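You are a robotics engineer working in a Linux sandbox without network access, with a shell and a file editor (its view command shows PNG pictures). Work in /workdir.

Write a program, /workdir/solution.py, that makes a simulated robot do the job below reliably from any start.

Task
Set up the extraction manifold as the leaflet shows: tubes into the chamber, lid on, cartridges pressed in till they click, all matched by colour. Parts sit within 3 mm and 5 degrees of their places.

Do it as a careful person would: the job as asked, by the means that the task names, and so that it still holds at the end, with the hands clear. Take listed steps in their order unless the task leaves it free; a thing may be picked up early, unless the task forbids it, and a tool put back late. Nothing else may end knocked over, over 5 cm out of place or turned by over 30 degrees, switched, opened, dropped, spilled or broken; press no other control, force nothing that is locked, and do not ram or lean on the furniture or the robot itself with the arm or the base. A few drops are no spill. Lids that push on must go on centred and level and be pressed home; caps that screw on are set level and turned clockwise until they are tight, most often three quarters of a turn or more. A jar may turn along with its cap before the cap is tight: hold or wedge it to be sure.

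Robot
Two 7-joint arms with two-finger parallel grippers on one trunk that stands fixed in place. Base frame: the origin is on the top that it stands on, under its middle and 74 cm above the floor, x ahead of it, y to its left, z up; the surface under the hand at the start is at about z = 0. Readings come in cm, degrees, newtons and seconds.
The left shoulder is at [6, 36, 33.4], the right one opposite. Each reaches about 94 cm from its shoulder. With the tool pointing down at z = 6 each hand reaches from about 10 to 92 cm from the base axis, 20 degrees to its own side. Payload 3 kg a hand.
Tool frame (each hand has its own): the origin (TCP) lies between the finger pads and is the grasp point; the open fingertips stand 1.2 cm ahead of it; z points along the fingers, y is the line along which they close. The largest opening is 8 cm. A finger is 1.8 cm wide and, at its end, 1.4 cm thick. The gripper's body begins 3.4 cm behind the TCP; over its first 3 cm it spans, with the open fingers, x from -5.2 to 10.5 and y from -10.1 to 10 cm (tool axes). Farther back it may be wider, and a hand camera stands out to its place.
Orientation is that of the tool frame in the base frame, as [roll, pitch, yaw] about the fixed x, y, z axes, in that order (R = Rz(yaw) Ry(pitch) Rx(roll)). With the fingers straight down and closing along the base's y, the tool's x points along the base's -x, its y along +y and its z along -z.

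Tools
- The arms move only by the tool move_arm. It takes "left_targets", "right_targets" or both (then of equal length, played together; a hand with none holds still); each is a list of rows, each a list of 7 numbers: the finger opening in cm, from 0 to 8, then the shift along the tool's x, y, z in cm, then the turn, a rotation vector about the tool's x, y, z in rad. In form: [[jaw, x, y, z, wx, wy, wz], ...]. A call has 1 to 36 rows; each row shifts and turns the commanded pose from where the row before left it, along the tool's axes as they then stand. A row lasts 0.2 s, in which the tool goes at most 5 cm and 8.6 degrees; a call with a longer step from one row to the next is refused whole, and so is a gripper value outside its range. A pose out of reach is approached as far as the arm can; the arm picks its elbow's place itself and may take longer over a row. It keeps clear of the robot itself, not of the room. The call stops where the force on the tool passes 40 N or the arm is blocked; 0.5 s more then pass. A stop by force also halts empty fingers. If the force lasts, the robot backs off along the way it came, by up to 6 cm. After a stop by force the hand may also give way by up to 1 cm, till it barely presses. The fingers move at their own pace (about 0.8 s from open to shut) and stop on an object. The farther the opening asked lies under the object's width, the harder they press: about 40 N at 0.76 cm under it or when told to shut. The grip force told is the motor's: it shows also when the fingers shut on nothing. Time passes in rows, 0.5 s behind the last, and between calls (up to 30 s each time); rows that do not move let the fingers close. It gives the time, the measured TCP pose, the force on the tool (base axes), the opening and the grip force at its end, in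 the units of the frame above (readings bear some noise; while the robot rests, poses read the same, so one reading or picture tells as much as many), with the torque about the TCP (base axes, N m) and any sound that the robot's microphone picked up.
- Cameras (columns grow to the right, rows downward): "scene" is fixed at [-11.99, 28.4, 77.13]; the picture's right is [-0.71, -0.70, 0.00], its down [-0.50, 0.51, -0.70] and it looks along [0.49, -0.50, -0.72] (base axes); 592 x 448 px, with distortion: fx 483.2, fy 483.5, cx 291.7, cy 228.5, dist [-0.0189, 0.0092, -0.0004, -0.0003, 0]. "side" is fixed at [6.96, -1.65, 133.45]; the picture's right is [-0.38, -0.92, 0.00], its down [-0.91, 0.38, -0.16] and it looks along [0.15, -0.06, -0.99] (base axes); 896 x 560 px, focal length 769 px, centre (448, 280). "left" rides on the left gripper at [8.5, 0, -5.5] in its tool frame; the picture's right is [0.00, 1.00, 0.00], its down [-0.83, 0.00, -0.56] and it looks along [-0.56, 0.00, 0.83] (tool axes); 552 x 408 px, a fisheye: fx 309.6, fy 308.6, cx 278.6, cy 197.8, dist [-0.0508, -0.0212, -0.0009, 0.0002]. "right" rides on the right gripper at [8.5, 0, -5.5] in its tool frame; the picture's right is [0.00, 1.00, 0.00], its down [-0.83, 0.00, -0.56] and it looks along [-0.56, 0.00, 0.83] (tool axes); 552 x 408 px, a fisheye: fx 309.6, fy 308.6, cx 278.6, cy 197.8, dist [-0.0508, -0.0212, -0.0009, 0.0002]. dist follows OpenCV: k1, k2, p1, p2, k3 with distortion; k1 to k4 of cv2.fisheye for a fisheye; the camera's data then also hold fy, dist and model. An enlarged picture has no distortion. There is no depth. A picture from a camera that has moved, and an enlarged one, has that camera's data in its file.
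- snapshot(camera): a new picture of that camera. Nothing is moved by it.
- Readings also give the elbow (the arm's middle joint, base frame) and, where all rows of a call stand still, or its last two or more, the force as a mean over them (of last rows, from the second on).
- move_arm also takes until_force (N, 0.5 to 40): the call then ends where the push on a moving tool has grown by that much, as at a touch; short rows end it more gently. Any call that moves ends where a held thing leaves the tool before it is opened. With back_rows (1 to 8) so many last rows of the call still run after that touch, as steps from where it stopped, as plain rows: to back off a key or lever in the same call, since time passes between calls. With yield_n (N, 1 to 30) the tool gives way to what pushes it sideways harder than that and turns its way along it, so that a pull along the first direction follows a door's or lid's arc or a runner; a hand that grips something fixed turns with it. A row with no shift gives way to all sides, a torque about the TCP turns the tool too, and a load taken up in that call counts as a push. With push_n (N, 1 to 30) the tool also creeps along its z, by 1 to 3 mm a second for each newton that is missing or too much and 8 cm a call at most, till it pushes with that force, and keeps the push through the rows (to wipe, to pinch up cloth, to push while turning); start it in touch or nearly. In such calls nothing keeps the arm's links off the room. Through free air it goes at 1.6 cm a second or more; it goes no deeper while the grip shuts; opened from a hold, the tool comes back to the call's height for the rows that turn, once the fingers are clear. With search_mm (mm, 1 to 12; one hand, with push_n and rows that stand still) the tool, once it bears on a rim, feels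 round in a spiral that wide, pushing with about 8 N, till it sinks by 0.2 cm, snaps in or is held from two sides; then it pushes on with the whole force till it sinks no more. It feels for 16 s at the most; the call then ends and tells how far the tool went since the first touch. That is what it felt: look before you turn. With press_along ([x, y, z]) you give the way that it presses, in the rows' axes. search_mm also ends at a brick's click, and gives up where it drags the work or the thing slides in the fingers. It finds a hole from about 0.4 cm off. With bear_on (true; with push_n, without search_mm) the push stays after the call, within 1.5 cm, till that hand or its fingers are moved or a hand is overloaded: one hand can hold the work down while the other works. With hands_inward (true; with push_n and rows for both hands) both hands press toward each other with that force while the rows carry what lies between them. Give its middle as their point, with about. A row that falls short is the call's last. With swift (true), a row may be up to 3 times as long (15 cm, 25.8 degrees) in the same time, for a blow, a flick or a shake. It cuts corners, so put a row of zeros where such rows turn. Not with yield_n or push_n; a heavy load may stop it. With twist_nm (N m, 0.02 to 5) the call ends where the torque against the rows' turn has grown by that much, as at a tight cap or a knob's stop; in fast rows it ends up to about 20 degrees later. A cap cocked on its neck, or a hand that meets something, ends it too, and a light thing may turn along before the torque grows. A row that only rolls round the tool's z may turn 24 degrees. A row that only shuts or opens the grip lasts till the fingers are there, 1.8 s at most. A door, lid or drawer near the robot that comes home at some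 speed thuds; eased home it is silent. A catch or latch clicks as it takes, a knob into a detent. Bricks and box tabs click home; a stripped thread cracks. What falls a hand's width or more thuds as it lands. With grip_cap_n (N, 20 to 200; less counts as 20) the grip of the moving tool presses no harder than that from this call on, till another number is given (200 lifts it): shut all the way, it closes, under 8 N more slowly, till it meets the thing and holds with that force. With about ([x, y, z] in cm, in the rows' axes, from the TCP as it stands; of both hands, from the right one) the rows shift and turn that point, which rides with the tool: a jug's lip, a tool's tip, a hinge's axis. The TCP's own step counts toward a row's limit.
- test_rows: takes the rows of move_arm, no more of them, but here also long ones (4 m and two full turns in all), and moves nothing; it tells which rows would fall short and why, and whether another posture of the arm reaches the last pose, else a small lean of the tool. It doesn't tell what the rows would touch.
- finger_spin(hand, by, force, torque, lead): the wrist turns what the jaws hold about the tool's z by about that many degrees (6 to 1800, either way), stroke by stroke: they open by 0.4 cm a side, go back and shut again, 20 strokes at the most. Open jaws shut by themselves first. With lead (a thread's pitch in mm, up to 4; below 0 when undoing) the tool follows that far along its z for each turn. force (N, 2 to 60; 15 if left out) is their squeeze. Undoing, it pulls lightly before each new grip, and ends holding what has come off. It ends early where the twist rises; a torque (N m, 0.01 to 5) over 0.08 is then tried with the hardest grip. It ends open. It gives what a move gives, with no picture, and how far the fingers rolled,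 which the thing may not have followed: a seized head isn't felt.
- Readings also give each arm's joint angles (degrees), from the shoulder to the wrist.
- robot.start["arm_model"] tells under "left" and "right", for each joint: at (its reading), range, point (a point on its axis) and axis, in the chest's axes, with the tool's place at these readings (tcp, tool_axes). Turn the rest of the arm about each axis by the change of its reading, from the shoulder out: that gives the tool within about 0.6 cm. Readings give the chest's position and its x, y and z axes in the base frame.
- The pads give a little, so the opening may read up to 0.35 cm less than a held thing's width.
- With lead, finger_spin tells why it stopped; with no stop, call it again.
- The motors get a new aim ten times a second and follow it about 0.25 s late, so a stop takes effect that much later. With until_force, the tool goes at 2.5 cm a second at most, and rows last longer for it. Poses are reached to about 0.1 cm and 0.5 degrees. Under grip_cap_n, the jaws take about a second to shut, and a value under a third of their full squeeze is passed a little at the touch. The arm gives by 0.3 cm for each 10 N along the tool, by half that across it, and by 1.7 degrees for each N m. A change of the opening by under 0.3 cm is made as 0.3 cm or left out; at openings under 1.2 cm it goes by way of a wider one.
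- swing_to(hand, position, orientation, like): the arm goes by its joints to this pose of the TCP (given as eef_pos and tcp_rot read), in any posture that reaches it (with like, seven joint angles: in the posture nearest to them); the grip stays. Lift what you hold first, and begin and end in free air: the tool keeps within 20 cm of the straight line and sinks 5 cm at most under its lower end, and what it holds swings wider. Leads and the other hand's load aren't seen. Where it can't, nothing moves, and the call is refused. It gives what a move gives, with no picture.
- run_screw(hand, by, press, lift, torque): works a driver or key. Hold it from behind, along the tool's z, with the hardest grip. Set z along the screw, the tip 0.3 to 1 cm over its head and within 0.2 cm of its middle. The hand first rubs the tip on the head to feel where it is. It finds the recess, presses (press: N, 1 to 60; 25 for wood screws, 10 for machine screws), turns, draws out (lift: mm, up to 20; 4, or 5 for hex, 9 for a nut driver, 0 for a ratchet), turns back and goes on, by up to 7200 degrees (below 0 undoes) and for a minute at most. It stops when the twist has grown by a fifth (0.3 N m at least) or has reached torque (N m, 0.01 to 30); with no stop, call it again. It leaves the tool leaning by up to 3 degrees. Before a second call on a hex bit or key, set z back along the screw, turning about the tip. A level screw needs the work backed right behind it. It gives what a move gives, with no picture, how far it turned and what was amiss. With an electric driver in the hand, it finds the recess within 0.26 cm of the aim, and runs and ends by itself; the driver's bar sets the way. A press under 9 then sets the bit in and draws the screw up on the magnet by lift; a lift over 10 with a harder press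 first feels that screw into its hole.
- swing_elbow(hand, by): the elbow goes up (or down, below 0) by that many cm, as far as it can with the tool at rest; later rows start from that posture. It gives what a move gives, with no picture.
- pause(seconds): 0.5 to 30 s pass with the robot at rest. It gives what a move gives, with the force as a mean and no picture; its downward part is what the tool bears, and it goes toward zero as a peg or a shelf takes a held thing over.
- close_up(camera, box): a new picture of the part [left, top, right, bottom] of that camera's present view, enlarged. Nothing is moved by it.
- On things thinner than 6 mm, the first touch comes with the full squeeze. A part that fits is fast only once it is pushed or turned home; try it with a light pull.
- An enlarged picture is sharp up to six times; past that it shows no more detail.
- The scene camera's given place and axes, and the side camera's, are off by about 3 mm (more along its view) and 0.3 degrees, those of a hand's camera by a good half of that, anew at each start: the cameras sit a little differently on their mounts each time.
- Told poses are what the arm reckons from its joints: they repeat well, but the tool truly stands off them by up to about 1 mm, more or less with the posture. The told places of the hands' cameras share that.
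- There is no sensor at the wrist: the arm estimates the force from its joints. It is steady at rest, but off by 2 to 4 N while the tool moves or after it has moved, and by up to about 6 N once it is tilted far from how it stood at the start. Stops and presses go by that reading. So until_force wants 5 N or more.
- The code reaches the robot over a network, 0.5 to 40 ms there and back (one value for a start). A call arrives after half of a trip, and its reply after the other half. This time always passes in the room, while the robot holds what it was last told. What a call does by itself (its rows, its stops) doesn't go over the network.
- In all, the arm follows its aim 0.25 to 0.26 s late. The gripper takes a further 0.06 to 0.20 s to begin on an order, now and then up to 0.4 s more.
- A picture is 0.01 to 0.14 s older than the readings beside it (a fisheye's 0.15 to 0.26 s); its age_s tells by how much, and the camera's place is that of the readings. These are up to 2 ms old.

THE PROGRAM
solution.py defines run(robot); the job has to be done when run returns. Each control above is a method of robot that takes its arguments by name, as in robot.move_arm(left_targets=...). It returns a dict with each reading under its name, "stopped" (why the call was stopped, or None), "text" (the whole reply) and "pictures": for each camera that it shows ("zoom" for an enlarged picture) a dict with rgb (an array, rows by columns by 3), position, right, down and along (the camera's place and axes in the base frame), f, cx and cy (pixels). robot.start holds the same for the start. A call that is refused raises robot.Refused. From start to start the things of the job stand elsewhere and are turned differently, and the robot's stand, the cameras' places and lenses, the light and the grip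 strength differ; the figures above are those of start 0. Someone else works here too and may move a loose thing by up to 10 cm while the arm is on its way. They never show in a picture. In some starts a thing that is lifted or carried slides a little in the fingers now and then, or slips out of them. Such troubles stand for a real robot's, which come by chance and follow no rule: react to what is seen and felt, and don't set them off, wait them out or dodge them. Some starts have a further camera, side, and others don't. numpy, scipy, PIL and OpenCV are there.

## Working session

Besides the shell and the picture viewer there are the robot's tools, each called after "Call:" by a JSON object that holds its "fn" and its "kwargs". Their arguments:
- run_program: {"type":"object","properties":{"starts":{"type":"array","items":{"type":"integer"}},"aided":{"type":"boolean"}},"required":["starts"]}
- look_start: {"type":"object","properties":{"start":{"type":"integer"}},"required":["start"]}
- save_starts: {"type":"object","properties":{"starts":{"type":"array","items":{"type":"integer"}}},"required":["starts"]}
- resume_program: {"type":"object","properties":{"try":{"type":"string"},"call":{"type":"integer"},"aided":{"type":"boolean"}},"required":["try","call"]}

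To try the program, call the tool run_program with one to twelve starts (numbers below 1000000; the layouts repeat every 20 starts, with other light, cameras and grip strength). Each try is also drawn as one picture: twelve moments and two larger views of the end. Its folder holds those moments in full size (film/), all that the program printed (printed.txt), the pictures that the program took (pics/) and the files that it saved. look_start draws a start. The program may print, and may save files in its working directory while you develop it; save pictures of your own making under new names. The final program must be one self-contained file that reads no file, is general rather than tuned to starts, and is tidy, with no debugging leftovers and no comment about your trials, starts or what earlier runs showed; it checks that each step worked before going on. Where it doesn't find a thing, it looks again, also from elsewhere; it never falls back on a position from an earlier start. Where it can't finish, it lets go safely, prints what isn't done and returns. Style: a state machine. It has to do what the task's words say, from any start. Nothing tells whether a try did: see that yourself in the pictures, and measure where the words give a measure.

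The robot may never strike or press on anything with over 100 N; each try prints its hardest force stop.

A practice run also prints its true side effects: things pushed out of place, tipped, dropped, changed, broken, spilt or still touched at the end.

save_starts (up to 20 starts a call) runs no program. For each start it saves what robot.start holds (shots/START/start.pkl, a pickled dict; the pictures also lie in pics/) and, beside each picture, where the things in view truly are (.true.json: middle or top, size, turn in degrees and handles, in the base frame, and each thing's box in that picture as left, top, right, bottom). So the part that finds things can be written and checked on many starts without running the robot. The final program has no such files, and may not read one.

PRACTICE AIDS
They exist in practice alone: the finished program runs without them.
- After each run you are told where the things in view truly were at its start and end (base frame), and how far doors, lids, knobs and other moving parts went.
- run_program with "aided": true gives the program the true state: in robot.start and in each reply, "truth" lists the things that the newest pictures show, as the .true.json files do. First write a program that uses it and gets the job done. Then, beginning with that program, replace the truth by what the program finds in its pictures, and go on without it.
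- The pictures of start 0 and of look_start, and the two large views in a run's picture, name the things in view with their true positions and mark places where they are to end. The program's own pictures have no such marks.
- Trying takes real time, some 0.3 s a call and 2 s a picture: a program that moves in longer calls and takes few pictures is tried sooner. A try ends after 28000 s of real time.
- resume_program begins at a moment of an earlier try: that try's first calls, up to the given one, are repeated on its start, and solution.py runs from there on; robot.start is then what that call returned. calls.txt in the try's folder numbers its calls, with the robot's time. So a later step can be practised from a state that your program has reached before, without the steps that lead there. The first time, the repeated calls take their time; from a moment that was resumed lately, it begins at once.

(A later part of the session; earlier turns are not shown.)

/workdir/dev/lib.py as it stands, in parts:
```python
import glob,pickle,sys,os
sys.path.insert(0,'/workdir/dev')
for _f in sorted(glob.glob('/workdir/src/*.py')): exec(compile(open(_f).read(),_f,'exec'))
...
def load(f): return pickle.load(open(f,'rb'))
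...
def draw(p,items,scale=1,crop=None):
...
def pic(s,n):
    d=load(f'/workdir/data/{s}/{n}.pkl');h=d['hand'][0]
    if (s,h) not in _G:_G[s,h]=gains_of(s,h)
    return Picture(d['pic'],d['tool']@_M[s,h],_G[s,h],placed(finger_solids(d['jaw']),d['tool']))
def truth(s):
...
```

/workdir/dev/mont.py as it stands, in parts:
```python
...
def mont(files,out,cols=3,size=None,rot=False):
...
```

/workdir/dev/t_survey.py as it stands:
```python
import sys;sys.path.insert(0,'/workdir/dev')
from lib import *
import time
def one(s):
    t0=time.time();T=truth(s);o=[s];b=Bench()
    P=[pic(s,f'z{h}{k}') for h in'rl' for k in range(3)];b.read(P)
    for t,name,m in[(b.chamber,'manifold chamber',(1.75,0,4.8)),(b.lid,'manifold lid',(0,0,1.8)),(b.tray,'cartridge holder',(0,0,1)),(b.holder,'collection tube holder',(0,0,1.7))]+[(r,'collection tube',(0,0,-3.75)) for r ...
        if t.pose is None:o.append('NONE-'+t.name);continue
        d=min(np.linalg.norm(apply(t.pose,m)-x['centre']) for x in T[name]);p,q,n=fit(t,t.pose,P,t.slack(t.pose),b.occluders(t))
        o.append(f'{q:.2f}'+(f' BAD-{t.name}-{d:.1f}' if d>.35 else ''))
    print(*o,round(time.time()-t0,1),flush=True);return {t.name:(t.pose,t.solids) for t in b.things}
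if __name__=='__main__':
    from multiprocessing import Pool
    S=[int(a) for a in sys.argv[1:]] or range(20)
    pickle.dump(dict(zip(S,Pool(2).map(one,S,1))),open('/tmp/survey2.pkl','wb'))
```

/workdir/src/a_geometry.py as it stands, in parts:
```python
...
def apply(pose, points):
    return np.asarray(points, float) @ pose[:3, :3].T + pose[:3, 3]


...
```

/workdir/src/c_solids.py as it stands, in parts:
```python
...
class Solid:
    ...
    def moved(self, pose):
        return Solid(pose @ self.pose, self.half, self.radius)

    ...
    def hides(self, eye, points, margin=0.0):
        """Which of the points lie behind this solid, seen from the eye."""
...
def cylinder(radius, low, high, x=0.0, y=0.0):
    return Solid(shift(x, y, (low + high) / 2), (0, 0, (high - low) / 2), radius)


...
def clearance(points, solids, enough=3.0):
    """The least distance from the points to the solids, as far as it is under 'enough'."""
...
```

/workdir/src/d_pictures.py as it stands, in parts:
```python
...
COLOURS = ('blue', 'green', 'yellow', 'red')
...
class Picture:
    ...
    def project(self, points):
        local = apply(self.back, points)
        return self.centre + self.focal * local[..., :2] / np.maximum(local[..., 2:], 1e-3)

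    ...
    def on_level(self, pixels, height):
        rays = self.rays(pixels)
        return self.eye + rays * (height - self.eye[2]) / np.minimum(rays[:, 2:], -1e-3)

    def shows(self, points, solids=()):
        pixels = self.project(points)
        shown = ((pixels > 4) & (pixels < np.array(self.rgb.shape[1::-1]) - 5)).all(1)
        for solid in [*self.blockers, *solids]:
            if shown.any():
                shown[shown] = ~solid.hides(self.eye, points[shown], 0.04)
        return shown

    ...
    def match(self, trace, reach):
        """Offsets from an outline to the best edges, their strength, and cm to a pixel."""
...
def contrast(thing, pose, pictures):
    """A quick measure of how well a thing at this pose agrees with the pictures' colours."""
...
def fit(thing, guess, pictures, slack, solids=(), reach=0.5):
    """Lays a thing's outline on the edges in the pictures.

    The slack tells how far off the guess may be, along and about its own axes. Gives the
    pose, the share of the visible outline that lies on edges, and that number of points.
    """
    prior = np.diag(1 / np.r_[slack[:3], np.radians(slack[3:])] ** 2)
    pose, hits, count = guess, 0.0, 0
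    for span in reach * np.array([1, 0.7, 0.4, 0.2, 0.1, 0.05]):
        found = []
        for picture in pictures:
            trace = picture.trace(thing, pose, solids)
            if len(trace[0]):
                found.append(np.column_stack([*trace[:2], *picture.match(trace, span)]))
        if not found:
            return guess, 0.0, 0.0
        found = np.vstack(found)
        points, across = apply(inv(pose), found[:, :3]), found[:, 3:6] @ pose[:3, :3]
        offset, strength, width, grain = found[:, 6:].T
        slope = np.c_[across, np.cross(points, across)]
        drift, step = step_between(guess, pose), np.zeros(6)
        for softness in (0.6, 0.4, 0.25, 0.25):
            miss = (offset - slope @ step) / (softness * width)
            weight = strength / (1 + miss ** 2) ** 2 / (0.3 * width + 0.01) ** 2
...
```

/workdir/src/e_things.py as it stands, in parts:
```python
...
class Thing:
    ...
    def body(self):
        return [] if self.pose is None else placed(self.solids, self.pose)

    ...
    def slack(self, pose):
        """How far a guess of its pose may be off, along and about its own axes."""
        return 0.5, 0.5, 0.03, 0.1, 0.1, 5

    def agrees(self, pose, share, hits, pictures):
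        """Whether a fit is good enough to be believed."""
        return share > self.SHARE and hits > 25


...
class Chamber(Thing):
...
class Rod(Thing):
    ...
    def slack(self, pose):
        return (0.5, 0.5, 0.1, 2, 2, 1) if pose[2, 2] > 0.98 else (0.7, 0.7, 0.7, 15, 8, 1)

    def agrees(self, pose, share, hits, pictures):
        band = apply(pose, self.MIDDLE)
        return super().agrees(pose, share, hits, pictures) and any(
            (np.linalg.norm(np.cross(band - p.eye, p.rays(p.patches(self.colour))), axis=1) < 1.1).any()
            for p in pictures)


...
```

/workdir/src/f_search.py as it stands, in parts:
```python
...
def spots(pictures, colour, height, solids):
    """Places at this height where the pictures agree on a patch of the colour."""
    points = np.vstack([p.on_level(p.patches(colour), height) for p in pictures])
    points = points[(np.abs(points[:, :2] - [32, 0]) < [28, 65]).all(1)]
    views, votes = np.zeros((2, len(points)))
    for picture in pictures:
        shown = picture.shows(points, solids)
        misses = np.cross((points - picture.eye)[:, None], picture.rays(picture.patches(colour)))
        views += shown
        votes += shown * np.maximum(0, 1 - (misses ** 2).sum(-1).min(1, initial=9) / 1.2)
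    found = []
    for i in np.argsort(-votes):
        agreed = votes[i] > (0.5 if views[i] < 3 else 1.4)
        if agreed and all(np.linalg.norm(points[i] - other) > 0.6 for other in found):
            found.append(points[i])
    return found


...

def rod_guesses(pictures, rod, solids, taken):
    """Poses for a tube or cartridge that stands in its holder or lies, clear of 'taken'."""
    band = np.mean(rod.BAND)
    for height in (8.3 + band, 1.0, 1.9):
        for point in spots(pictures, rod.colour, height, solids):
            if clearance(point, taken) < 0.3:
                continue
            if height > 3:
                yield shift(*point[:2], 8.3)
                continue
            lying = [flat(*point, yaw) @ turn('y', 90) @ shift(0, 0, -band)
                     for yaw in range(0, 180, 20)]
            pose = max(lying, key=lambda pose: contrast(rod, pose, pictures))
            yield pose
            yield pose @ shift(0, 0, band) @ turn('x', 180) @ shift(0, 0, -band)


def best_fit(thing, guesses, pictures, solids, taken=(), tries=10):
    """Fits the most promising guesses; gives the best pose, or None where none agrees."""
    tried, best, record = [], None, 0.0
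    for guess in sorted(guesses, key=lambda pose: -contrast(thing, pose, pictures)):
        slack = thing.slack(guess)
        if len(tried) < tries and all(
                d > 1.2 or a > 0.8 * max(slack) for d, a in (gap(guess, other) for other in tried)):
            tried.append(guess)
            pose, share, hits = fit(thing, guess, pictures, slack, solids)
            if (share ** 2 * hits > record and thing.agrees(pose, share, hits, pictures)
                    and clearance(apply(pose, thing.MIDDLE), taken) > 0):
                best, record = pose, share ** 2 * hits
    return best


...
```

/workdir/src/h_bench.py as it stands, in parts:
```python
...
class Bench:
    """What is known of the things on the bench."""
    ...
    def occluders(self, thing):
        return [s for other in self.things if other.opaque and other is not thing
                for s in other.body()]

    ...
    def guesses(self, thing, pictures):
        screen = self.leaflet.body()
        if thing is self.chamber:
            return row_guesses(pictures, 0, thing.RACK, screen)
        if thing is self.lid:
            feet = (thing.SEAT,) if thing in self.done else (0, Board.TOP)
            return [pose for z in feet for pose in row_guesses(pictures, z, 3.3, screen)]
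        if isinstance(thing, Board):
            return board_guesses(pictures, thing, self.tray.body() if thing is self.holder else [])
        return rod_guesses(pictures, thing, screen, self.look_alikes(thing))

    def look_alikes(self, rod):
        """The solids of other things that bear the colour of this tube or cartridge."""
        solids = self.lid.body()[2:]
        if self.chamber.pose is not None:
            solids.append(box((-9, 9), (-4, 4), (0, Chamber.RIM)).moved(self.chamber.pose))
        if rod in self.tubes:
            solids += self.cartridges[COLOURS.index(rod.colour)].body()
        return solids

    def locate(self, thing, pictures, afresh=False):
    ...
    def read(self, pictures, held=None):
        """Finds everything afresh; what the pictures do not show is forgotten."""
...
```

View /workdir/start0/pics/000_side.png

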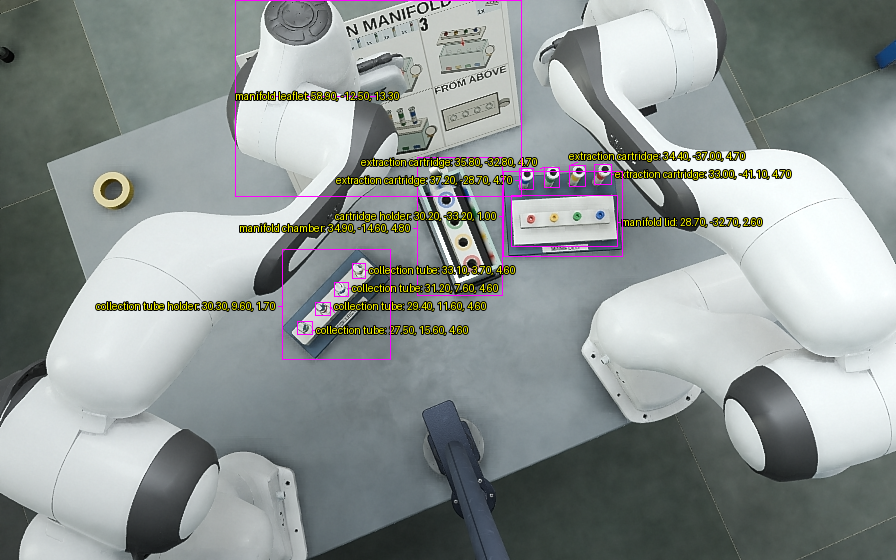

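```bash
cd /workdir; export OMP_NUM_THREADS=1 OPENBLAS_NUM_THREADS=1; cat dev/mont.py dev/collect.py; ls data/4/ runs; python3 -c "
import sys;sys.path.insert(0,'dev')
from lib import *
for s in (4,):
    for k,v in truth(s).items():
        for x in v: print(k,{a:b for a,b in x.items() if a not in('name',)})
"
```

```text
import sys,cv2,numpy as np
def mont(files,out,cols=3,size=None,rot=False):
    ims=[cv2.imread(f) if isinstance(f,str) else f for f in files]
    if rot: ims=[i[::-1,::-1] for i in ims]
    if size: ims=[cv2.resize(i,None,fx=size/max(i.shape[:2]),fy=size/max(i.shape[:2]),interpolation=cv2.INTER_AREA if size<max(i.shape[:2]) else cv2.INTER_CUBIC) for i in ims]
    H=max(i.shape[0] for i in ims);W=max(i.shape[1] for i in ims)
    rows=(len(ims)+cols-1)//cols
    M=np.zeros((rows*H,cols*W,3),np.uint8)
    for k,i in enumerate(ims): M[k//cols*H:k//cols*H+i.shape[0],k%cols*W:k%cols*W+i.shape[1]]=i
    cv2.imwrite(out,M)
if __name__=='__main__':
    a=sys.argv
    mont(a[4:],a[1],int(a[2]),int(a[3]) or None)

import pickle
CAM=np.array([8.5,0,-5.5])
class B:
    def __init__(s,r):
        s.r=r;s.last=r.start;s.k={h:Kinematics(r.start,h) for h in('left','right')};s.jaw={'left':8,'right':8};s.log=open('log.txt','w')
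    def p(s,*a): print(*a,file=s.log,flush=True)
    def pose(s,h):
        T=shift(*s.last[h+'_eef_pos']);T[:3,:3]=Rotation.from_euler('xyz',s.last[h+'_tcp_rot'],degrees=True).as_matrix();return T
    def follow(s,h,poses,step=4.5,jaw=None,**k):
        if jaw is not None:s.jaw[h]=jaw
        rows=[];a=s.pose(h)
        for b in poses:
            d,t=gap(a,b);n=int(max(1,np.ceil(d/step),np.ceil(t/8)));c=a
            for i in range(n):
                e=blend(a,b,(i+1)/n);rows.append([s.jaw[h]]+step_between(c,e).tolist());c=e
            a=b
        for i in range(0,len(rows),36):
            s.last=s.r.move_arm(**{h+'_targets':rows[i:i+36]},**k)
            x=[l[:150] for l in s.last['text'].split('\n') if not l.startswith(('left_','right_','chest','clock')) and 'joints allow' not in l]
            if x:s.p(x)
            if s.last['stopped']:break
    def joint(s,h,T=None,q=None,tag=''):
        k=s.k[h];q0=np.array(s.last[h+'_joint angles'])
        if q is None:q=k.solve(T)[0]
        if q is None:s.p('no ik',h,tag,T[:3,3]);return False
        n=int(np.abs(q-q0).max()/6)+1
        P=list(k.chain(q0+(q-q0)*np.linspace(0,1,n+1)[1:,None])[0])
        s.follow(h,P);s.p(tag,h,np.round(q),s.last[h+'_joint angles'],np.round(gap(s.pose(h),P[-1]),2));return True
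    def save(s,h,name,box=None,X=None,rad=None):
        if X is not None:
            c=inv(s.pose(h)@shift(*CAM)@turn('y',-34.2)@turn('z',90))@np.r_[X,1];r=np.hypot(*c[:2]);t=np.arctan2(r,c[2]);u=np.array([278.6,197.8])+309*t*(1-.05*t*t)*c[:2]/r
            e=309*rad/np.linalg.norm(c[:3]);box=[int(max(0,u[0]-e)),int(max(0,u[1]-e)),int(min(552,u[0]+e)),int(min(408,u[1]+e))]
        r=s.r.close_up(camera=h,box=box) if box else s.r.snapshot(camera=h)
        pickle.dump(dict(pic=r['pictures']['zoom' if box else h],hand=h,tool=s.pose(h),other=s.pose('left' if h=='right' else 'right'),jaw=s.last[h+'_grip_width'],truth=r.get('truth')),open(name+'.pkl','wb'))
    def settle(s): s.last=s.r.pause(seconds=.5)
data/4/:
calls.txt
fal.pkl
far.pkl
fbl.pkl
fbr.pkl
film
film.png
fl.pkl
fr.pkl
log.txt
pics
printed.txt
sl0.pkl
sl1.pkl
sl2.pkl
solution.py
sr0.pkl
sr1.pkl
sr2.pkl
t0.pkl
t1.pkl
t2.pkl
zl0.pkl
zl1.pkl
zl2.pkl
zr0.pkl
zr1.pkl
zr2.pkl

runs:
002_start0
003_start0
004_start0
005_start0
006_start1
006_start13
006_start8
007_start8
008_start1
009_start18
009_start2
009_start4
009_start6
010_start0
010_start1
010_start10
010_start3
010_start5
010_start7
010_start8
010_start9
011_start11
011_start12
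011_start13
011_start14
011_start15
011_start16
011_start17
011_start19
012_start1
013_start1
extraction cartridge {'centre': [28.9, -23.5, 4.7], 'size': [2.1, 2.1, 7.3], 'yaw': -82.0, 'tilt': 0, 'foot_top_z': [1.0, 8.3]}
extraction cartridge {'centre': [29.4, -27.9, 4.7], 'size': [2.1, 2.1, 7.3], 'yaw': -82.0, 'tilt': 0, 'foot_top_z': [1.0, 8.3]}
extraction cartridge {'centre': [30.8, -34.7, 1.8], 'size': [2.1, 2.1, 7.3], 'yaw': 97.0, 'tilt': 99, 'foot_top_z': [-0.1, 3.7]}
extraction cartridge {'centre': [31.7, -37.9, 1.6], 'size': [2.1, 2.1, 7.3], 'yaw': -25.0, 'tilt': 90, 'foot_top_z': [0.3, 2.8]}
manifold lid {'centre': [23.0, -31.0, 2.6], 'size': [18.0, 8.0, 3.6], 'yaw': -83.0, 'tilt': 0, 'foot_top_z': [0.8, 4.4]}
manifold chamber {'centre': [26.5, -7.4, 4.8], 'size': [22.3, 8.8, 9.6], 'yaw': 135.0, 'tilt': 0, 'foot_top_z': [0.0, 9.6]}
collection tube {'centre': [23.6, 28.3, 4.6], 'size': [1.6, 1.6, 7.5], 'yaw': -83.0, 'tilt': 0, 'foot_top_z': [0.8, 8.3]}
collection tube {'centre': [24.1, 24.0, 4.6], 'size': [1.6, 1.6, 7.5], 'yaw': -83.0, 'tilt': 0, 'foot_top_z': [0.8, 8.3]}
collection tube {'centre': [24.6, 19.6, 4.6], 'size': [1.6, 1.6, 7.5], 'yaw': -83.0, 'tilt': 0, 'foot_top_z': [0.8, 8.3]}
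collection tube {'centre': [25.1, 15.2, 4.6], 'size': [1.6, 1.6, 7.5], 'yaw': -83.0, 'tilt': 0, 'foot_top_z': [0.8, 8.3]}
manifold leaflet {'centre': [53.1, -10.0, 13.3], 'size': [42.0, 19.3, 26.5], 'yaw': -82.0, 'tilt': 0, 'foot_top_z': [0.0, 26.5]}
cartridge holder {'centre': [24.6, -30.8, 1.0], 'size': [20.0, 14.4, 1.9], 'yaw': -82.0, 'tilt': 0, 'foot_top_z': [0.0, 1.9]}
collection tube holder {'centre': [24.3, 21.8, 1.7], 'size': [19.0, 8.0, 3.4], 'yaw': -83.0, 'tilt': 0, 'foot_top_z': [0.0, 3.4]}
```

```bash
cd /workdir; export OMP_NUM_THREADS=1 OPENBLAS_NUM_THREADS=1; python3 -c "
import sys;sys.path.insert(0,'dev')
from lib import *
mont([draw(pic(6,f'z{h}{k}'),[]) for h in 'rl' for k in range(3)],'/tmp/m.png',3,520)
print(pic(6,'zr0').rgb.shape, pic(6,'zr0').focal)
"
```

```text
(552, 552, 3) 415.1
```

View /tmp/m.png

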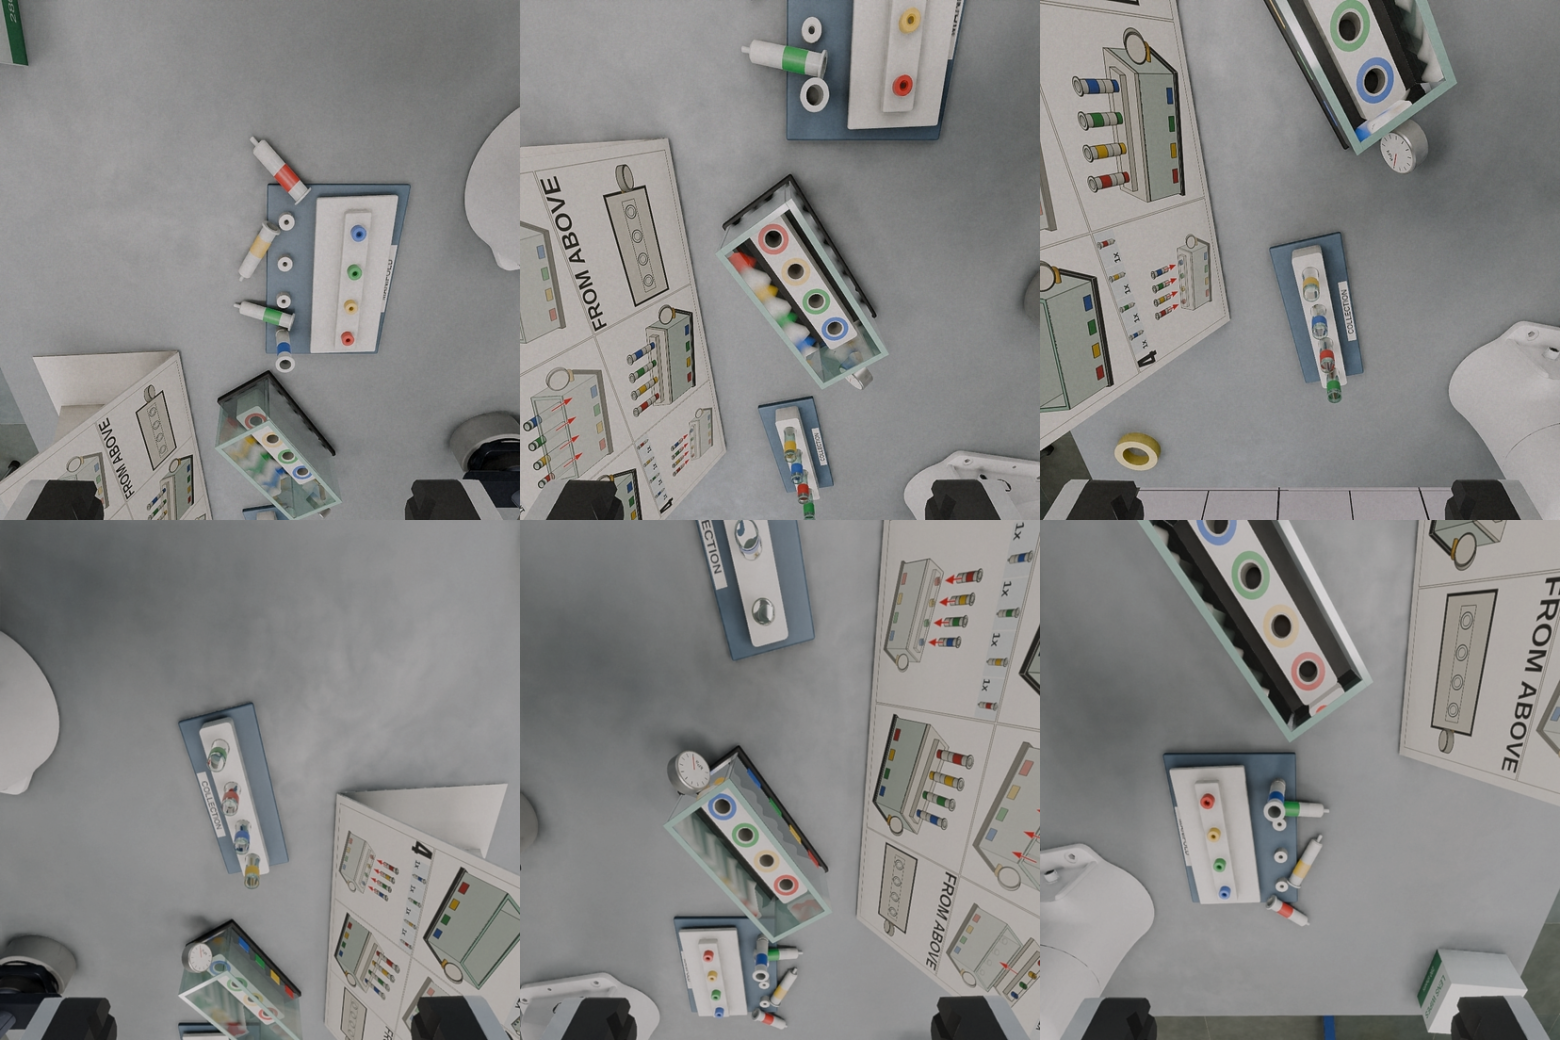

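```bash
cd /workdir; export OMP_NUM_THREADS=1 OPENBLAS_NUM_THREADS=1; cat > dev/t_rod.py <<'E'
import sys;sys.path.insert(0,'/workdir/dev')
from lib import *
S=load('/tmp/survey2.pkl')
def go(s,name):
    b=Bench();T=truth(s)
    for t in b.things:
        t.pose,t.solids=S[s][t.name]
    rod=[t for t in b.things if t.name==name][0]
    b.tray.pose=b.holder.pose=None
    order=[*b.cartridges,*b.tubes]
    for t in order[order.index(rod):]:t.pose=None
    P=[pic(s,f'z{h}{k}') for h in'rl' for k in range(3)]
    G=list(b.guesses(rod,P));G.sort(key=lambda p:-contrast(rod,p,P))
    tr=[x['centre'] for x in T['extraction cartridge' if 'cart' in name else 'collection tube']]
    print(s,name,len(G),tr)
    for g in G[:14]:
        p,q,n=fit(rod,g,P,rod.slack(g),b.occluders(rod))
        print('  ',apply(g,[0,0,-3.7]),g[:3,2],round(contrast(rod,g,P),1),'->',apply(p,[0,0,-3.7]),round(q,2),round(n),rod.agrees(p,q,n,P),round(min(np.linalg.norm(apply(p,[0,0,-3.7])-c) for c in tr),2))
for a in sys.argv[1:]:
    s,n=a.split(':');go(int(s),n)
E
python3 dev/t_rod.py "0:red cartridge" "4:blue cartridge" "6:yellow cartridge" "18:yellow tube" "15:blue tube"
```

```text
0 red cartridge 20 [[37.2, -28.7, 4.7], [35.8, -32.8, 4.7], [34.4, -37.0, 4.7], [33.0, -41.1, 4.7]]
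   [29.451 11.138  4.6  ] [0. 0. 1.] 104.5 -> [29.41  11.05   4.681] 0.41 150 False 40.51
   [29.426 11.75   4.6  ] [0. 0. 1.] 95.4 -> [29.402 11.719  4.67 ] 0.41 150 False 41.16
   [28.521 10.181  1.   ] [0.5   0.866 0.   ] 85.0 -> [28.405 10.394  0.154] 0.23 94 False 40.33
   [29.041 10.18   1.9  ] [0.174 0.985 0.   ] 84.3 -> [29.208 10.321  1.855] 0.24 99 False 39.93
   [28.397 10.894  1.9  ] [0.5   0.866 0.   ] 79.4 -> [28.521 11.335  1.662] 0.27 110 False 41.08
   [29.672 13.103  1.9  ] [-0.5   -0.866 -0.   ] 73.4 -> [29.632 13.044  2.154] 0.2 88 False 42.5
   [ 30.26  -29.495   1.9  ] [0.174 0.985 0.   ] 72.8 -> [ 30.272 -29.488   1.904] 0.09 0 False 7.02
   [29.796 12.389  1.   ] [-0.5   -0.866 -0.   ] 59.8 -> [29.813 12.539  1.548] 0.2 83 False 42.01
   [ 30.703 -26.984   1.9  ] [-0.174 -0.985 -0.   ] 51.5 -> [ 30.452 -26.548   1.47 ] 0.34 14 False 7.78
   [ 31.178 -30.325   1.9  ] [-0.5    0.866  0.   ] 50.6 -> [ 30.789 -31.318   2.2  ] 0.27 13 False 5.79
   [ 31.946 -46.152   1.   ] [0.766 0.643 0.   ] 49.3 -> [ 32.457 -46.386   0.288] 0.19 23 False 6.91
   [29.484 12.691  1.9  ] [-0.174 -0.985 -0.   ] 48.8 -> [29.121 12.168  1.964] 0.23 100 False 41.75
   [ 31.958 -45.249   1.9  ] [0.766 0.643 0.   ] 47.6 -> [ 32.508 -45.244   1.456] 0.17 22 False 5.29
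   [ 30.832 -25.828   4.6  ] [0. 0. 1.] 47.6 -> [ 30.61  -26.124   4.565] 0.22 52 False 7.08
4 blue cartridge 19 [[28.9, -23.5, 4.7], [29.4, -27.9, 4.7], [30.8, -34.7, 1.8], [31.7, -37.9, 1.6]]
   [22.175 -0.73   1.   ] [-0.766 -0.643 -0.   ] 90.5 -> [22.301 -0.655  0.578] 0.23 114 False 24.13
   [20.222 -2.369  1.   ] [0.766 0.643 0.   ] 87.2 -> [20.288 -2.361  1.13 ] 0.24 116 False 23.1
   [22.667 -2.023  1.9  ] [-0.94   0.342  0.   ] 78.3 -> [22.768 -1.848  2.186] 0.25 113 False 22.64
   [24.89 19.69  4.6 ] [0. 0. 1.] 62.9 -> [24.734 19.759  4.65 ] 0.36 129 False 43.46
   [20.271 -1.151  1.9  ] [ 0.94  -0.342 -0.   ] 51.3 -> [20.308 -1.18   2.355] 0.24 119 False 24.03
   [24.035 -0.347  1.9  ] [0.766 0.643 0.   ] 50.8 -> [24.179 -0.065  1.7  ] 0.16 79 False 24.09
   [26.722 -1.141  4.6  ] [0. 0. 1.] 49.4 -> [26.423 -1.247  4.58 ] 0.21 105 False 22.39
   [23.84  0.06  1.  ] [0.766 0.643 0.   ] 48.6 -> [23.933  0.42   1.103] 0.16 79 False 24.69
   [ 23.005 -37.093   1.9  ] [ 0.174 -0.985 -0.   ] 46.0 -> [ 23.081 -37.275   1.829] 0.33 12 False 8.14
   [26.944 -0.161  4.6  ] [0. 0. 1.] 38.7 -> [26.702 -0.02   4.645] 0.2 103 False 23.58
   [ 24.266 -34.939   4.6  ] [0. 0. 1.] 32.4 -> [ 24.171 -34.789   4.63 ] 0.23 41 False 7.21
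   [ 24.196 -33.972   4.6  ] [0. 0. 1.] 30.8 -> [ 24.039 -33.542   4.595] 0.25 46 False 7.41
   [ 23.448 -39.604   1.9  ] [-0.174  0.985  0.   ] 29.1 -> [ 23.57  -39.866   1.867] 0.03 2 False 8.37
   [ 29.153 -22.741   4.6  ] [0. 0. 1.] 25.0 -> [ 28.848 -23.396   4.567] 0.72 241 True 0.18
6 yellow cartridge 48 [[31.3, -18.9, 4.7], [33.7, -21.6, 1.4], [34.5, -28.5, 1.2], [32.2, -37.0, 1.2]]
   [32.655 19.38   4.6  ] [0. 0. 1.] 103.4 -> [32.666 19.545  4.641] 0.47 147 False 38.47
   [ 23.389 -23.198   1.9  ] [ 0.174 -0.985 -0.   ] 80.5 -> [ 23.389 -23.198   1.9  ] 0.0 0 False 9.43
   [ 33.284 -30.904   1.   ] [0.174 0.985 0.   ] 79.6 -> [ 33.602 -30.802   1.362] 0.36 100 False 2.48
   [34.79   0.718  1.   ] [ 0.5   -0.866 -0.   ] 78.0 -> [34.919  0.244  0.955] 0.25 124 False 19.84
   [36.065 -1.491  1.   ] [-0.5    0.866  0.   ] 73.7 -> [35.887 -1.207  0.936] 0.21 103 False 18.66
   [ 33.364 -30.45    1.9  ] [0.174 0.985 0.   ] 72.2 -> [ 33.421 -30.696   1.478] 0.52 143 False 2.46
   [45.247  1.731  4.6  ] [0. 0. 1.] 71.0 -> [45.125  1.737  4.619] 0.21 94 False 24.84
   [ 23.174 -22.61    1.9  ] [ 0.174 -0.985 -0.   ] 70.5 -> [ 23.174 -22.61    1.9  ] 0.0 0 False 9.36
   [ 33.279 -30.25    1.   ] [0.174 0.985 0.   ] 69.4 -> [ 33.47  -30.664   0.71 ] 0.32 87 False 2.45
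   [ 23.832 -25.709   1.9  ] [-0.174  0.985  0.   ] 68.0 -> [ 23.832 -25.709   1.9  ] 0.0 0 False 10.49
   [ 33.38  -30.385   1.   ] [0.766 0.643 0.   ] 66.0 -> [ 33.14  -30.554   1.322] 0.43 120 False 2.47
   [ 33.727 -28.393   1.   ] [-0.174 -0.985 -0.   ] 65.4 -> [ 33.938 -28.251   1.561] 0.38 92 False 0.71
   [ 33.527 -31.481   1.   ] [0.174 0.985 0.   ] 65.1 -> [ 33.642 -30.781   1.002] 0.42 114 False 2.45
   [ 33.97  -28.969   1.   ] [-0.174 -0.985 -0.   ] 63.5 -> [ 34.493 -28.526   0.963] 0.67 174 True 0.24
18 yellow tube 25 [[28.0, 34.1, 4.6], [28.6, 29.7, 4.6], [29.1, 25.4, 4.6], [29.7, 21.0, 4.6]]
   [ 32.31  -26.534   4.6  ] [0. 0. 1.] 72.5 -> [ 32.226 -27.288   4.563] 0.7 98 True 48.35
   [ 24.144 -22.407   1.9  ] [ 0.174 -0.985 -0.   ] 66.1 -> [ 24.144 -22.407   1.9  ] 0.0 0 False 43.84
   [ 24.034 -23.594   1.   ] [ 0.174 -0.985 -0.   ] 57.2 -> [ 24.034 -23.594   1.   ] 0.0 0 False 45.1
   [30.376 -2.043  4.6  ] [0. 0. 1.] 56.7 -> [29.872 -2.226  4.569] 0.27 112 False 23.23
   [ 24.908 -26.74    1.9  ] [-0.174  0.985  0.   ] 51.8 -> [ 24.908 -26.74    1.9  ] 0.0 0 False 48.06
   [ 26.299 -26.705   1.9  ] [-0.766  0.643  0.   ] 49.9 -> [ 26.299 -26.705   1.9  ] 0.0 0 False 47.9
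   [30.309 20.688  4.6  ] [0. 0. 1.] 47.8 -> [30.276 21.045  4.69 ] 0.3 87 False 0.58
   [ 24.3   -23.834   1.9  ] [ 0.174 -0.985 -0.   ] 47.6 -> [ 24.3   -23.834   1.9  ] 0.0 0 False 45.24
   [29.768 20.266  4.6  ] [0. 0. 1.] 46.0 -> [29.65  20.993  4.617] 0.63 182 True 0.05
   [ 22.929 -23.877   1.9  ] [ 0.766 -0.643 -0.   ] 45.1 -> [ 22.852 -24.259   2.11 ] 0.3 17 False 45.84
   [ 24.798 -27.928   1.   ] [-0.174  0.985  0.   ] 41.9 -> [ 24.798 -27.928   1.   ] 0.0 0 False 49.3
   [ 23.919 -22.59    1.   ] [ 0.174 -0.985 -0.   ] 41.2 -> [ 23.919 -22.59    1.   ] 0.0 0 False 44.12
   [ 24.683 -26.923   1.   ] [-0.174  0.985  0.   ] 35.3 -> [ 24.683 -26.923   1.   ] 0.0 0 False 48.32
   [ 25.064 -28.167   1.9  ] [-0.174  0.985  0.   ] 35.2 -> [ 25.064 -28.167   1.9  ] 0.0 0 False 49.46
15 blue tube 65 [[26.8, 40.3, 4.6], [25.4, 36.1, 4.6], [24.0, 32.0, 4.6], [22.6, 27.8, 4.6]]
   [21.204  1.389  1.9  ] [-0.94   0.342  0.   ] 81.7 -> [21.263  1.605  1.8  ] 0.25 101 False 26.38
   [21.521  1.91   1.9  ] [-0.94   0.342  0.   ] 81.4 -> [21.551  1.824  2.053] 0.25 99 False 26.12
   [20.504  0.377  1.   ] [-0.766  0.643  0.   ] 77.3 -> [20.449  0.704  0.949] 0.24 100 False 27.43
   [29.766 -7.504  4.6  ] [0. 0. 1.] 77.1 -> [29.552 -8.5    4.412] 0.52 79 True 36.96
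   [ 20.399 -20.224   1.9  ] [ 0.766 -0.643 -0.   ] 75.9 -> [ 20.578 -20.234   1.645] 0.72 26 True 48.17
   [ 20.61  -20.848   1.9  ] [ 0.766 -0.643 -0.   ] 70.2 -> [ 20.481 -20.505   1.458] 0.73 26 True 48.45
   [ 23.769 -23.052   1.9  ] [-0.766  0.643  0.   ] 62.0 -> [ 23.852 -22.949   1.031] 0.52 12 False 50.89
   [ 23.981 -23.676   1.9  ] [-0.766  0.643  0.   ] 61.0 -> [ 23.934 -22.853   1.707] 0.6 7 False 50.75
   [20.115  0.544  1.9  ] [-0.766  0.643  0.   ] 57.8 -> [20.519  0.597  2.426] 0.2 84 False 27.37
   [29.696 -8.665  1.   ] [0.174 0.985 0.   ] 56.1 -> [29.518 -8.647  1.321] 0.23 62 False 37.24
   [19.957  0.639  1.   ] [-0.766  0.643  0.   ] 55.4 -> [20.468  0.685  1.092] 0.24 97 False 27.42
   [17.133  3.206  1.   ] [ 0.766 -0.643 -0.   ] 55.3 -> [17.077  3.287  0.794] 0.19 77 False 25.41
   [28.218 -7.852  1.9  ] [0.174 0.985 0.   ] 54.1 -> [27.94  -8.622  1.716] 0.26 72 False 36.92
   [ 20.687 -21.715   1.9  ] [ 0.766 -0.643 -0.   ] 53.1 -> [ 20.801 -21.351   2.024] 0.45 28 True 49.25
```

```bash
cd /workdir; export OMP_NUM_THREADS=1 OPENBLAS_NUM_THREADS=1; python3 - <<'E'
import re
p='src/d_pictures.py';s=open(p).read()
old=s[s.index("    pose, hits, count = guess, 0.0, 0\n"):s.index("        if not found:\n            return guess, 0.0, 0.0")]
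new='''    views = []
    for picture in pictures:
        points = picture.trace(thing, guess, ())[0]
        if len(points):
            views.append((picture, [solid for solid in solids
                                    if solid.hides(picture.eye, points[::4], 1.0).any()]))
    pose, hits, count = guess, 0.0, 0
    for span in reach * np.array([1, 0.7, 0.4, 0.2, 0.1, 0.05]):
        found = []
        for picture, in_the_way in views:
            trace = picture.trace(thing, pose, in_the_way)
            if len(trace[0]):
                found.append(np.column_stack([*trace[:2], *picture.match(trace, span)]))
'''
s=s.replace(old,new);open(p,'w').write(s)

p='src/f_search.py';s=open(p).read()
s=s.replace('''    """Places at this height where the pictures agree on a patch of the colour."""''','''    """Places at this height where the pictures agree on a patch that the solids do not explain."""''')
s=s.replace("        shown = picture.shows(points, solids)\n        misses","        shown = picture.shows(picture.on_level(picture.project(points), 0), solids)\n        misses")
s=s.replace('''def rod_guesses(pictures, rod, solids, taken):
    """Poses for a tube or cartridge that stands in its holder or lies, clear of 'taken'."""''','''def rod_guesses(pictures, rod, solids):
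    """Poses for a tube or cartridge that stands in its holder or lies."""''')
s=s.replace('''            if clearance(point, taken) < 0.3:
                continue
''','')
s=s.replace("taken=(), tries=10):","taken=(), tries=24):")
s=s.replace("d > 1.2 or a > 0.8 * max(slack) for","d > 0.7 or a > 0.8 * max(slack) for")
open(p,'w').write(s)

p='src/h_bench.py';s=open(p).read()
s=s.replace("return rod_guesses(pictures, thing, screen, self.look_alikes(thing))","return rod_guesses(pictures, thing, screen + self.look_alikes(thing))")
s=s.replace('''        solids = self.lid.body()[2:]
        if self.chamber.pose is not None:
            solids.append(box((-9, 9), (-4, 4), (0, Chamber.RIM)).moved(self.chamber.pose))
        if rod in self.tubes:
            solids += self.cartridges[COLOURS.index(rod.colour)].body()
        return solids
''','''        twin = self.cartridges[COLOURS.index(rod.colour)]
        likes = [(self.lid, cylinder(1.0, 2.3, 3.9, PLACES[rod.colour])),
                 (self.chamber, box((-9.3, 9.3), (-4.3, 4.3), (0, Chamber.RIM))),
                 (twin, cylinder(1.1, -4, -0.8))]
        return [solid.moved(thing.pose) for thing, solid in likes
                if thing is not rod and thing.pose is not None]
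''')
open(p,'w').write(s)
E
python3 dev/t_survey.py; python3 -c "
import sys;sys.path.insert(0,'dev')
from lib import *
for s in range(20):
    T=truth(s);print(s,[(x['centre'],x['yaw'],x['tilt']) for k in ('manifold lid','cartridge holder','manifold chamber') for x in T[k]])
"
```

```text
0 0.76 0.93 0.72 0.64 0.64 0.66 0.68 0.65 0.77 0.77 0.80 0.82 11.1
1 0.74 0.79 0.53 0.70 0.66 0.56 0.68 0.55 BAD-red tube-0.4 0.66 0.66 0.69 0.64 11.6
3 0.74 0.96 0.70 0.75 0.72 0.75 0.71 0.79 0.88 0.77 0.79 0.94 15.0
2 0.72 0.95 0.74 0.68 0.68 0.70 0.71 0.76 0.81 0.77 0.77 0.90 15.6
5 0.75 0.93 0.73 0.75 0.66 0.63 0.73 0.73 0.76 0.73 0.83 0.83 10.9
4 0.79 0.94 0.72 0.69 0.70 0.71 0.75 0.72 0.73 0.72 0.82 0.64 BAD-red cartridge-0.4 12.6
6 0.67 0.85 0.62 0.64 0.56 0.71 NONE-yellow tube 0.67 0.71 0.87 0.74 0.73 13.5
7 0.71 0.86 0.46 0.48 0.73 0.75 0.79 0.81 0.70 0.69 0.89 BAD-yellow cartridge-0.5 0.74 14.7
8 0.77 0.91 0.76 0.66 0.59 0.61 0.69 0.70 0.73 0.73 0.80 0.72 10.4
9 0.69 0.86 0.59 0.60 0.57 0.56 0.63 0.60 0.67 0.87 0.71 0.71 13.2
10 0.74 0.93 0.75 0.59 0.66 0.70 NONE-yellow tube 0.78 0.70 0.86 0.82 0.74 9.2
11 0.73 0.78 0.81 0.61 0.74 0.69 0.76 0.74 0.77 0.73 0.76 0.68 13.5
12 0.74 0.89 0.65 0.65 0.65 0.70 0.74 0.68 0.71 0.68 0.74 0.72 12.5
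13 0.60 0.81 0.59 0.45 0.60 0.60 0.61 0.63 0.64 0.64 0.74 0.68 14.1
14 0.71 0.92 0.60 0.50 0.60 0.65 0.74 0.70 0.74 0.69 0.77 0.72 13.4
16 0.77 0.97 0.49 BAD-tray-3.9 0.65 0.77 0.76 0.82 0.78 0.86 0.79 0.86 0.73 14.0
15 0.71 0.86 0.51 0.66 0.64 0.65 0.69 0.60 0.69 0.73 0.56 BAD-yellow cartridge-2.5 0.86 18.4
17 0.74 0.95 0.72 0.71 0.60 0.66 0.66 0.71 0.74 0.66 0.77 0.78 11.6
18 0.77 0.95 0.67 0.70 0.76 0.75 NONE-yellow tube 0.76 0.84 0.91 0.79 0.84 13.1
19 0.68 0.86 0.67 0.64 0.62 0.57 0.67 0.65 0.75 0.72 0.77 0.89 14.6
0 [([28.7, -32.7, 2.6], -109.0, 0), ([30.2, -33.2, 1.0], -109.0, 0), ([34.9, -14.6, 4.8], -1.0, 0)]
1 [([27.9, -18.9, 2.6], -87.0, 0), ([29.5, -18.8, 1.0], -87.0, 0), ([28.7, 9.1, 4.8], 60.0, 0)]
2 [([24.2, -29.4, 2.6], 81.0, 0), ([26.8, -25.5, 1.0], -91.0, 0), ([29.7, 0.4, 4.8], -153.0, 0)]
3 [([22.8, -21.9, 2.6], -86.0, 0), ([24.4, -21.8, 1.0], -86.0, 0), ([25.6, 4.9, 4.8], -151.0, 0)]
4 [([23.0, -31.0, 2.6], -83.0, 0), ([24.6, -30.8, 1.0], -82.0, 0), ([26.5, -7.4, 4.8], 135.0, 0)]
5 [([28.9, -15.0, 2.6], -98.0, 0), ([30.5, -15.2, 1.0], -98.0, 0), ([28.9, 5.8, 4.8], 158.0, 0)]
6 [([24.1, -25.6, 2.6], -88.0, 0), ([26.1, -25.5, 1.0], -90.0, 0), ([30.2, -1.0, 4.8], 124.0, 0)]
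7 [([22.7, -26.0, 2.6], -73.0, 0), ([24.2, -25.5, 1.0], -73.0, 0), ([25.7, -0.6, 4.8], -155.0, 0)]
8 [([28.1, -20.5, 2.6], -86.0, 0), ([29.7, -20.4, 1.0], -86.0, 0), ([32.2, 3.8, 4.8], 162.0, 0)]
9 [([23.3, -28.8, 2.6], -72.0, 0), ([24.9, -28.3, 1.0], -72.0, 0), ([29.7, -5.2, 4.8], -23.0, 0)]
10 [([27.6, -29.9, 2.6], -89.0, 0), ([29.2, -29.9, 1.0], -89.0, 0), ([34.3, -4.5, 4.8], 88.0, 0)]
11 [([24.9, -37.9, 2.6], -99.0, 0), ([26.5, -38.1, 1.0], -99.0, 0), ([22.5, -8.8, 4.8], -160.0, 0)]
12 [([23.7, -25.6, 2.6], -95.0, 0), ([25.3, -25.7, 1.0], -95.0, 0), ([27.9, -0.1, 4.8], 50.0, 0)]
13 [([22.7, -19.7, 2.6], -101.0, 0), ([24.2, -20.0, 1.0], -101.0, 0), ([30.9, 5.1, 4.8], -138.0, 0)]
14 [([22.2, -24.6, 2.6], -85.0, 0), ([23.8, -24.5, 1.0], -85.0, 0), ([27.9, -3.2, 4.8], 162.0, 0)]
15 [([22.7, -15.5, 2.6], -89.0, 0), ([24.3, -15.5, 1.0], -89.0, 0), ([24.7, 8.0, 4.8], -97.0, 0)]
16 [([23.1, -30.6, 2.6], 82.0, 0), ([25.8, -32.4, 1.0], -97.0, 0), ([24.0, -3.1, 4.8], 171.0, 0)]
17 [([27.2, -27.5, 2.6], -87.0, 0), ([28.7, -27.4, 1.0], -87.0, 0), ([30.7, -2.7, 4.8], 21.0, 0)]
18 [([25.1, -26.3, 2.6], -84.0, 0), ([26.7, -26.1, 1.0], -84.0, 0), ([26.1, 0.6, 4.8], 86.0, 0)]
19 [([22.6, -19.6, 2.6], -95.0, 0), ([24.2, -19.8, 1.0], -95.0, 0), ([27.6, 4.5, 4.8], -32.0, 0)]
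```

```bash
cd /workdir; export OMP_NUM_THREADS=1 OPENBLAS_NUM_THREADS=1; python3 dev/t_rod.py "6:yellow tube" "10:yellow tube" "18:yellow tube" "15:yellow cartridge" | cut -c1-150; python3 -c "
import sys;sys.path.insert(0,'dev')
from lib import *
ims=[]
for s,X in ((6,(32.7,19.5,7)),(10,None),(18,(29.7,21,7))):
    T=truth(s)['collection tube'];X=np.mean([x['centre'] for x in T],0)+[0,0,2]
    for n in('zr1','zr2','zl0','zl1'):
        p=pic(s,n);u=p.project(X);ims.append(cv2.resize(cv2.getRectSubPix(draw(p,[]),(200,200),tuple(u)),(380,380),interpolation=cv2.INTER_CUBIC))
mont(ims,'/tmp/m.png',4)
"
```

```text
6 yellow tube 16 [[29.8, 32.2, 4.6], [30.8, 27.9, 4.6], [31.8, 23.6, 4.6], [32.7, 19.3, 4.6]]
   [32.653 18.482  4.6  ] [0. 0. 1.] 48.2 -> [32.765 18.293  4.635] 0.32 91 False 1.01
   [60.114 47.344  1.9  ] [-0.5    0.866  0.   ] 20.8 -> [60.192 47.871  1.96 ] 0.38 27 False 34.3
   [60.663 48.337  1.   ] [-0.5    0.866  0.   ] 20.0 -> [60.873 48.91   0.993] 0.35 25 False 35.46
   [57.914 51.154  1.9  ] [ 0.5   -0.866 -0.   ] 19.0 -> [58.151 50.978  1.805] 0.37 27 False 34.12
   [58.463 52.147  1.   ] [ 0.5   -0.866 -0.   ] 18.0 -> [58.423 51.489  1.173] 0.38 27 False 34.69
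   [54.348 40.515  4.6  ] [0. 0. 1.] 16.9 -> [54.484 40.664  4.615] 0.24 28 False 26.09
   [59.179 44.722  1.9  ] [-0.94   0.342  0.   ] 8.3 -> [58.746 44.704  1.549] 0.36 27 False 31.68
   [59.687 45.633  1.   ] [-0.94   0.342  0.   ] 7.9 -> [59.206 45.617  0.656] 0.39 26 False 32.56
   [55.044 46.227  1.9  ] [ 0.94  -0.342 -0.   ] 3.5 -> [55.469 46.18   1.671] 0.28 25 False 29.38
   [55.552 47.138  1.   ] [ 0.94  -0.342 -0.   ] 2.9 -> [55.924 47.168  0.741] 0.3 25 False 30.35
   [56.026 43.843  4.6  ] [0. 0. 1.] 2.4 -> [56.125 44.638  4.637] 0.31 23 False 29.12
   [60.681 49.013  1.   ] [-0.94  -0.342 -0.   ] -10.0 -> [60.634 49.25   0.908] 0.23 17 False 35.43
   [56.546 47.508  1.   ] [0.94  0.342 0.   ] -10.7 -> [57.303 47.023  2.306] 0.37 30 False 31.33
   [55.206 42.133  4.6  ] [0. 0. 1.] -10.8 -> [55.024 42.089  4.595] 0.11 10 False 27.09
10 yellow tube 3 [[29.3, 28.8, 4.6], [31.9, 25.2, 4.6], [34.5, 21.7, 4.6], [37.0, 18.1, 4.6]]
   [36.89  17.288  4.6  ] [0. 0. 1.] 47.5 -> [36.851 16.837  4.622] 0.26 77 False 1.27
   [58.651 35.919  4.6  ] [0. 0. 1.] 9.3 -> [58.784 36.336  4.623] 0.28 24 False 28.35
   [59.684 38.013  4.6  ] [0. 0. 1.] -9.7 -> [59.711 37.414  4.58 ] 0.16 12 False 29.71
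18 yellow tube 12 [[28.0, 34.1, 4.6], [28.6, 29.7, 4.6], [29.1, 25.4, 4.6], [29.7, 21.0, 4.6]]
   [30.309 20.688  4.6  ] [0. 0. 1.] 47.8 -> [30.276 21.045  4.69 ] 0.3 87 False 0.58
   [29.768 20.266  4.6  ] [0. 0. 1.] 46.0 -> [29.65  20.993  4.617] 0.63 182 True 0.05
   [59.452 44.536  1.9  ] [-0.94   0.342  0.   ] 12.7 -> [59.672 44.675  1.819] 0.3 22 False 33.51
   [59.958 45.435  1.   ] [-0.94   0.342  0.   ] 12.3 -> [60.085 45.495  0.85 ] 0.32 23 False 34.25
   [55.824 46.94   1.   ] [ 0.94  -0.342 -0.   ] 12.0 -> [56.18  47.039  0.782] 0.28 24 False 31.24
   [55.317 46.041  1.9  ] [ 0.94  -0.342 -0.   ] 11.8 -> [55.468 45.978  1.883] 0.27 24 False 30.05
   [54.628 40.398  4.6  ] [0. 0. 1.] 4.7 -> [54.636 40.889  4.627] 0.25 29 False 27.49
   [57.233 49.566  1.9  ] [ 0.5   -0.866 -0.   ] -5.1 -> [57.191 49.506  1.969] 0.22 15 False 33.11
   [57.759 50.515  1.   ] [ 0.5   -0.866 -0.   ] -5.4 -> [57.919 50.548  1.093] 0.21 14 False 34.32
   [59.433 45.755  1.9  ] [-0.5    0.866  0.   ] -8.9 -> [58.568 45.8    2.44 ] 0.26 16 False 32.8
   [59.959 46.705  1.   ] [-0.5    0.866  0.   ] -9.2 -> [59.533 46.872  1.524] 0.24 14 False 34.16
   [55.464 42.491  4.6  ] [0. 0. 1.] -14.5 -> [55.    42.103  4.575] 0.14 12 False 28.16
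15 yellow cartridge 34 [[29.4, -8.8, 4.7], [29.5, -13.2, 4.7], [30.5, -19.3, 1.6], [29.5, -27.2, 1.2]]
   [ 30.064 -18.935   1.9  ] [-0.5   -0.866 -0.   ] 185.5 -> [ 30.101 -18.854   1.867] 0.41 130 False 0.66
   [ 28.789 -21.143   1.9  ] [0.5   0.866 0.   ] 167.2 -> [ 28.455 -20.808   1.743] 0.54 150 True 2.54
   [ 30.013 -19.206   1.   ] [-0.5   -0.866 -0.   ] 157.9 -> [ 30.11  -18.867   1.728] 0.42 135 False 0.6
   [ 28.738 -21.414   1.   ] [0.5   0.866 0.   ] 132.0 -> [ 28.444 -20.813   1.732] 0.53 149 True 2.56
   [ 28.795 -20.64    1.   ] [0.5   0.866 0.   ] 118.6 -> [ 28.443 -20.802   1.733] 0.53 151 True 2.55
   [25.002  0.746  1.9  ] [-0.94  -0.342 -0.   ] 104.9 -> [25.065  0.691  1.809] 0.32 151 False 10.83
   [24.563  1.217  1.   ] [-0.766 -0.643 -0.   ] 100.3 -> [24.78   1.049  0.794] 0.3 135 False 11.56
   [ 30.07  -18.432   1.   ] [-0.5   -0.866 -0.   ] 94.8 -> [ 30.038 -18.829   1.79 ] 0.43 135 False 0.69
   [22.465 27.903  4.6  ] [0. 0. 1.] 92.9 -> [22.439 27.486  4.666] 0.5 142 False 36.95
   [22.61  -0.422  1.   ] [0.766 0.643 0.   ] 82.6 -> [22.646 -0.356  1.178] 0.28 134 False 11.37
   [22.606 -0.126  1.9  ] [0.94  0.342 0.   ] 74.3 -> [22.817 -0.19   2.244] 0.27 125 False 11.11
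   [24.647 -0.226  4.6  ] [0. 0. 1.] 71.8 -> [24.592 -0.211  4.742] 0.25 137 False 9.84
   [24.559 -0.829  4.6  ] [0. 0. 1.] 69.9 -> [24.406 -0.739  4.722] 0.3 162 False 9.48
   [22.579 25.618  1.9  ] [-0.766  0.643  0.   ] 43.9 -> [22.551 25.631  1.194] 0.26 68 False 35.28
```

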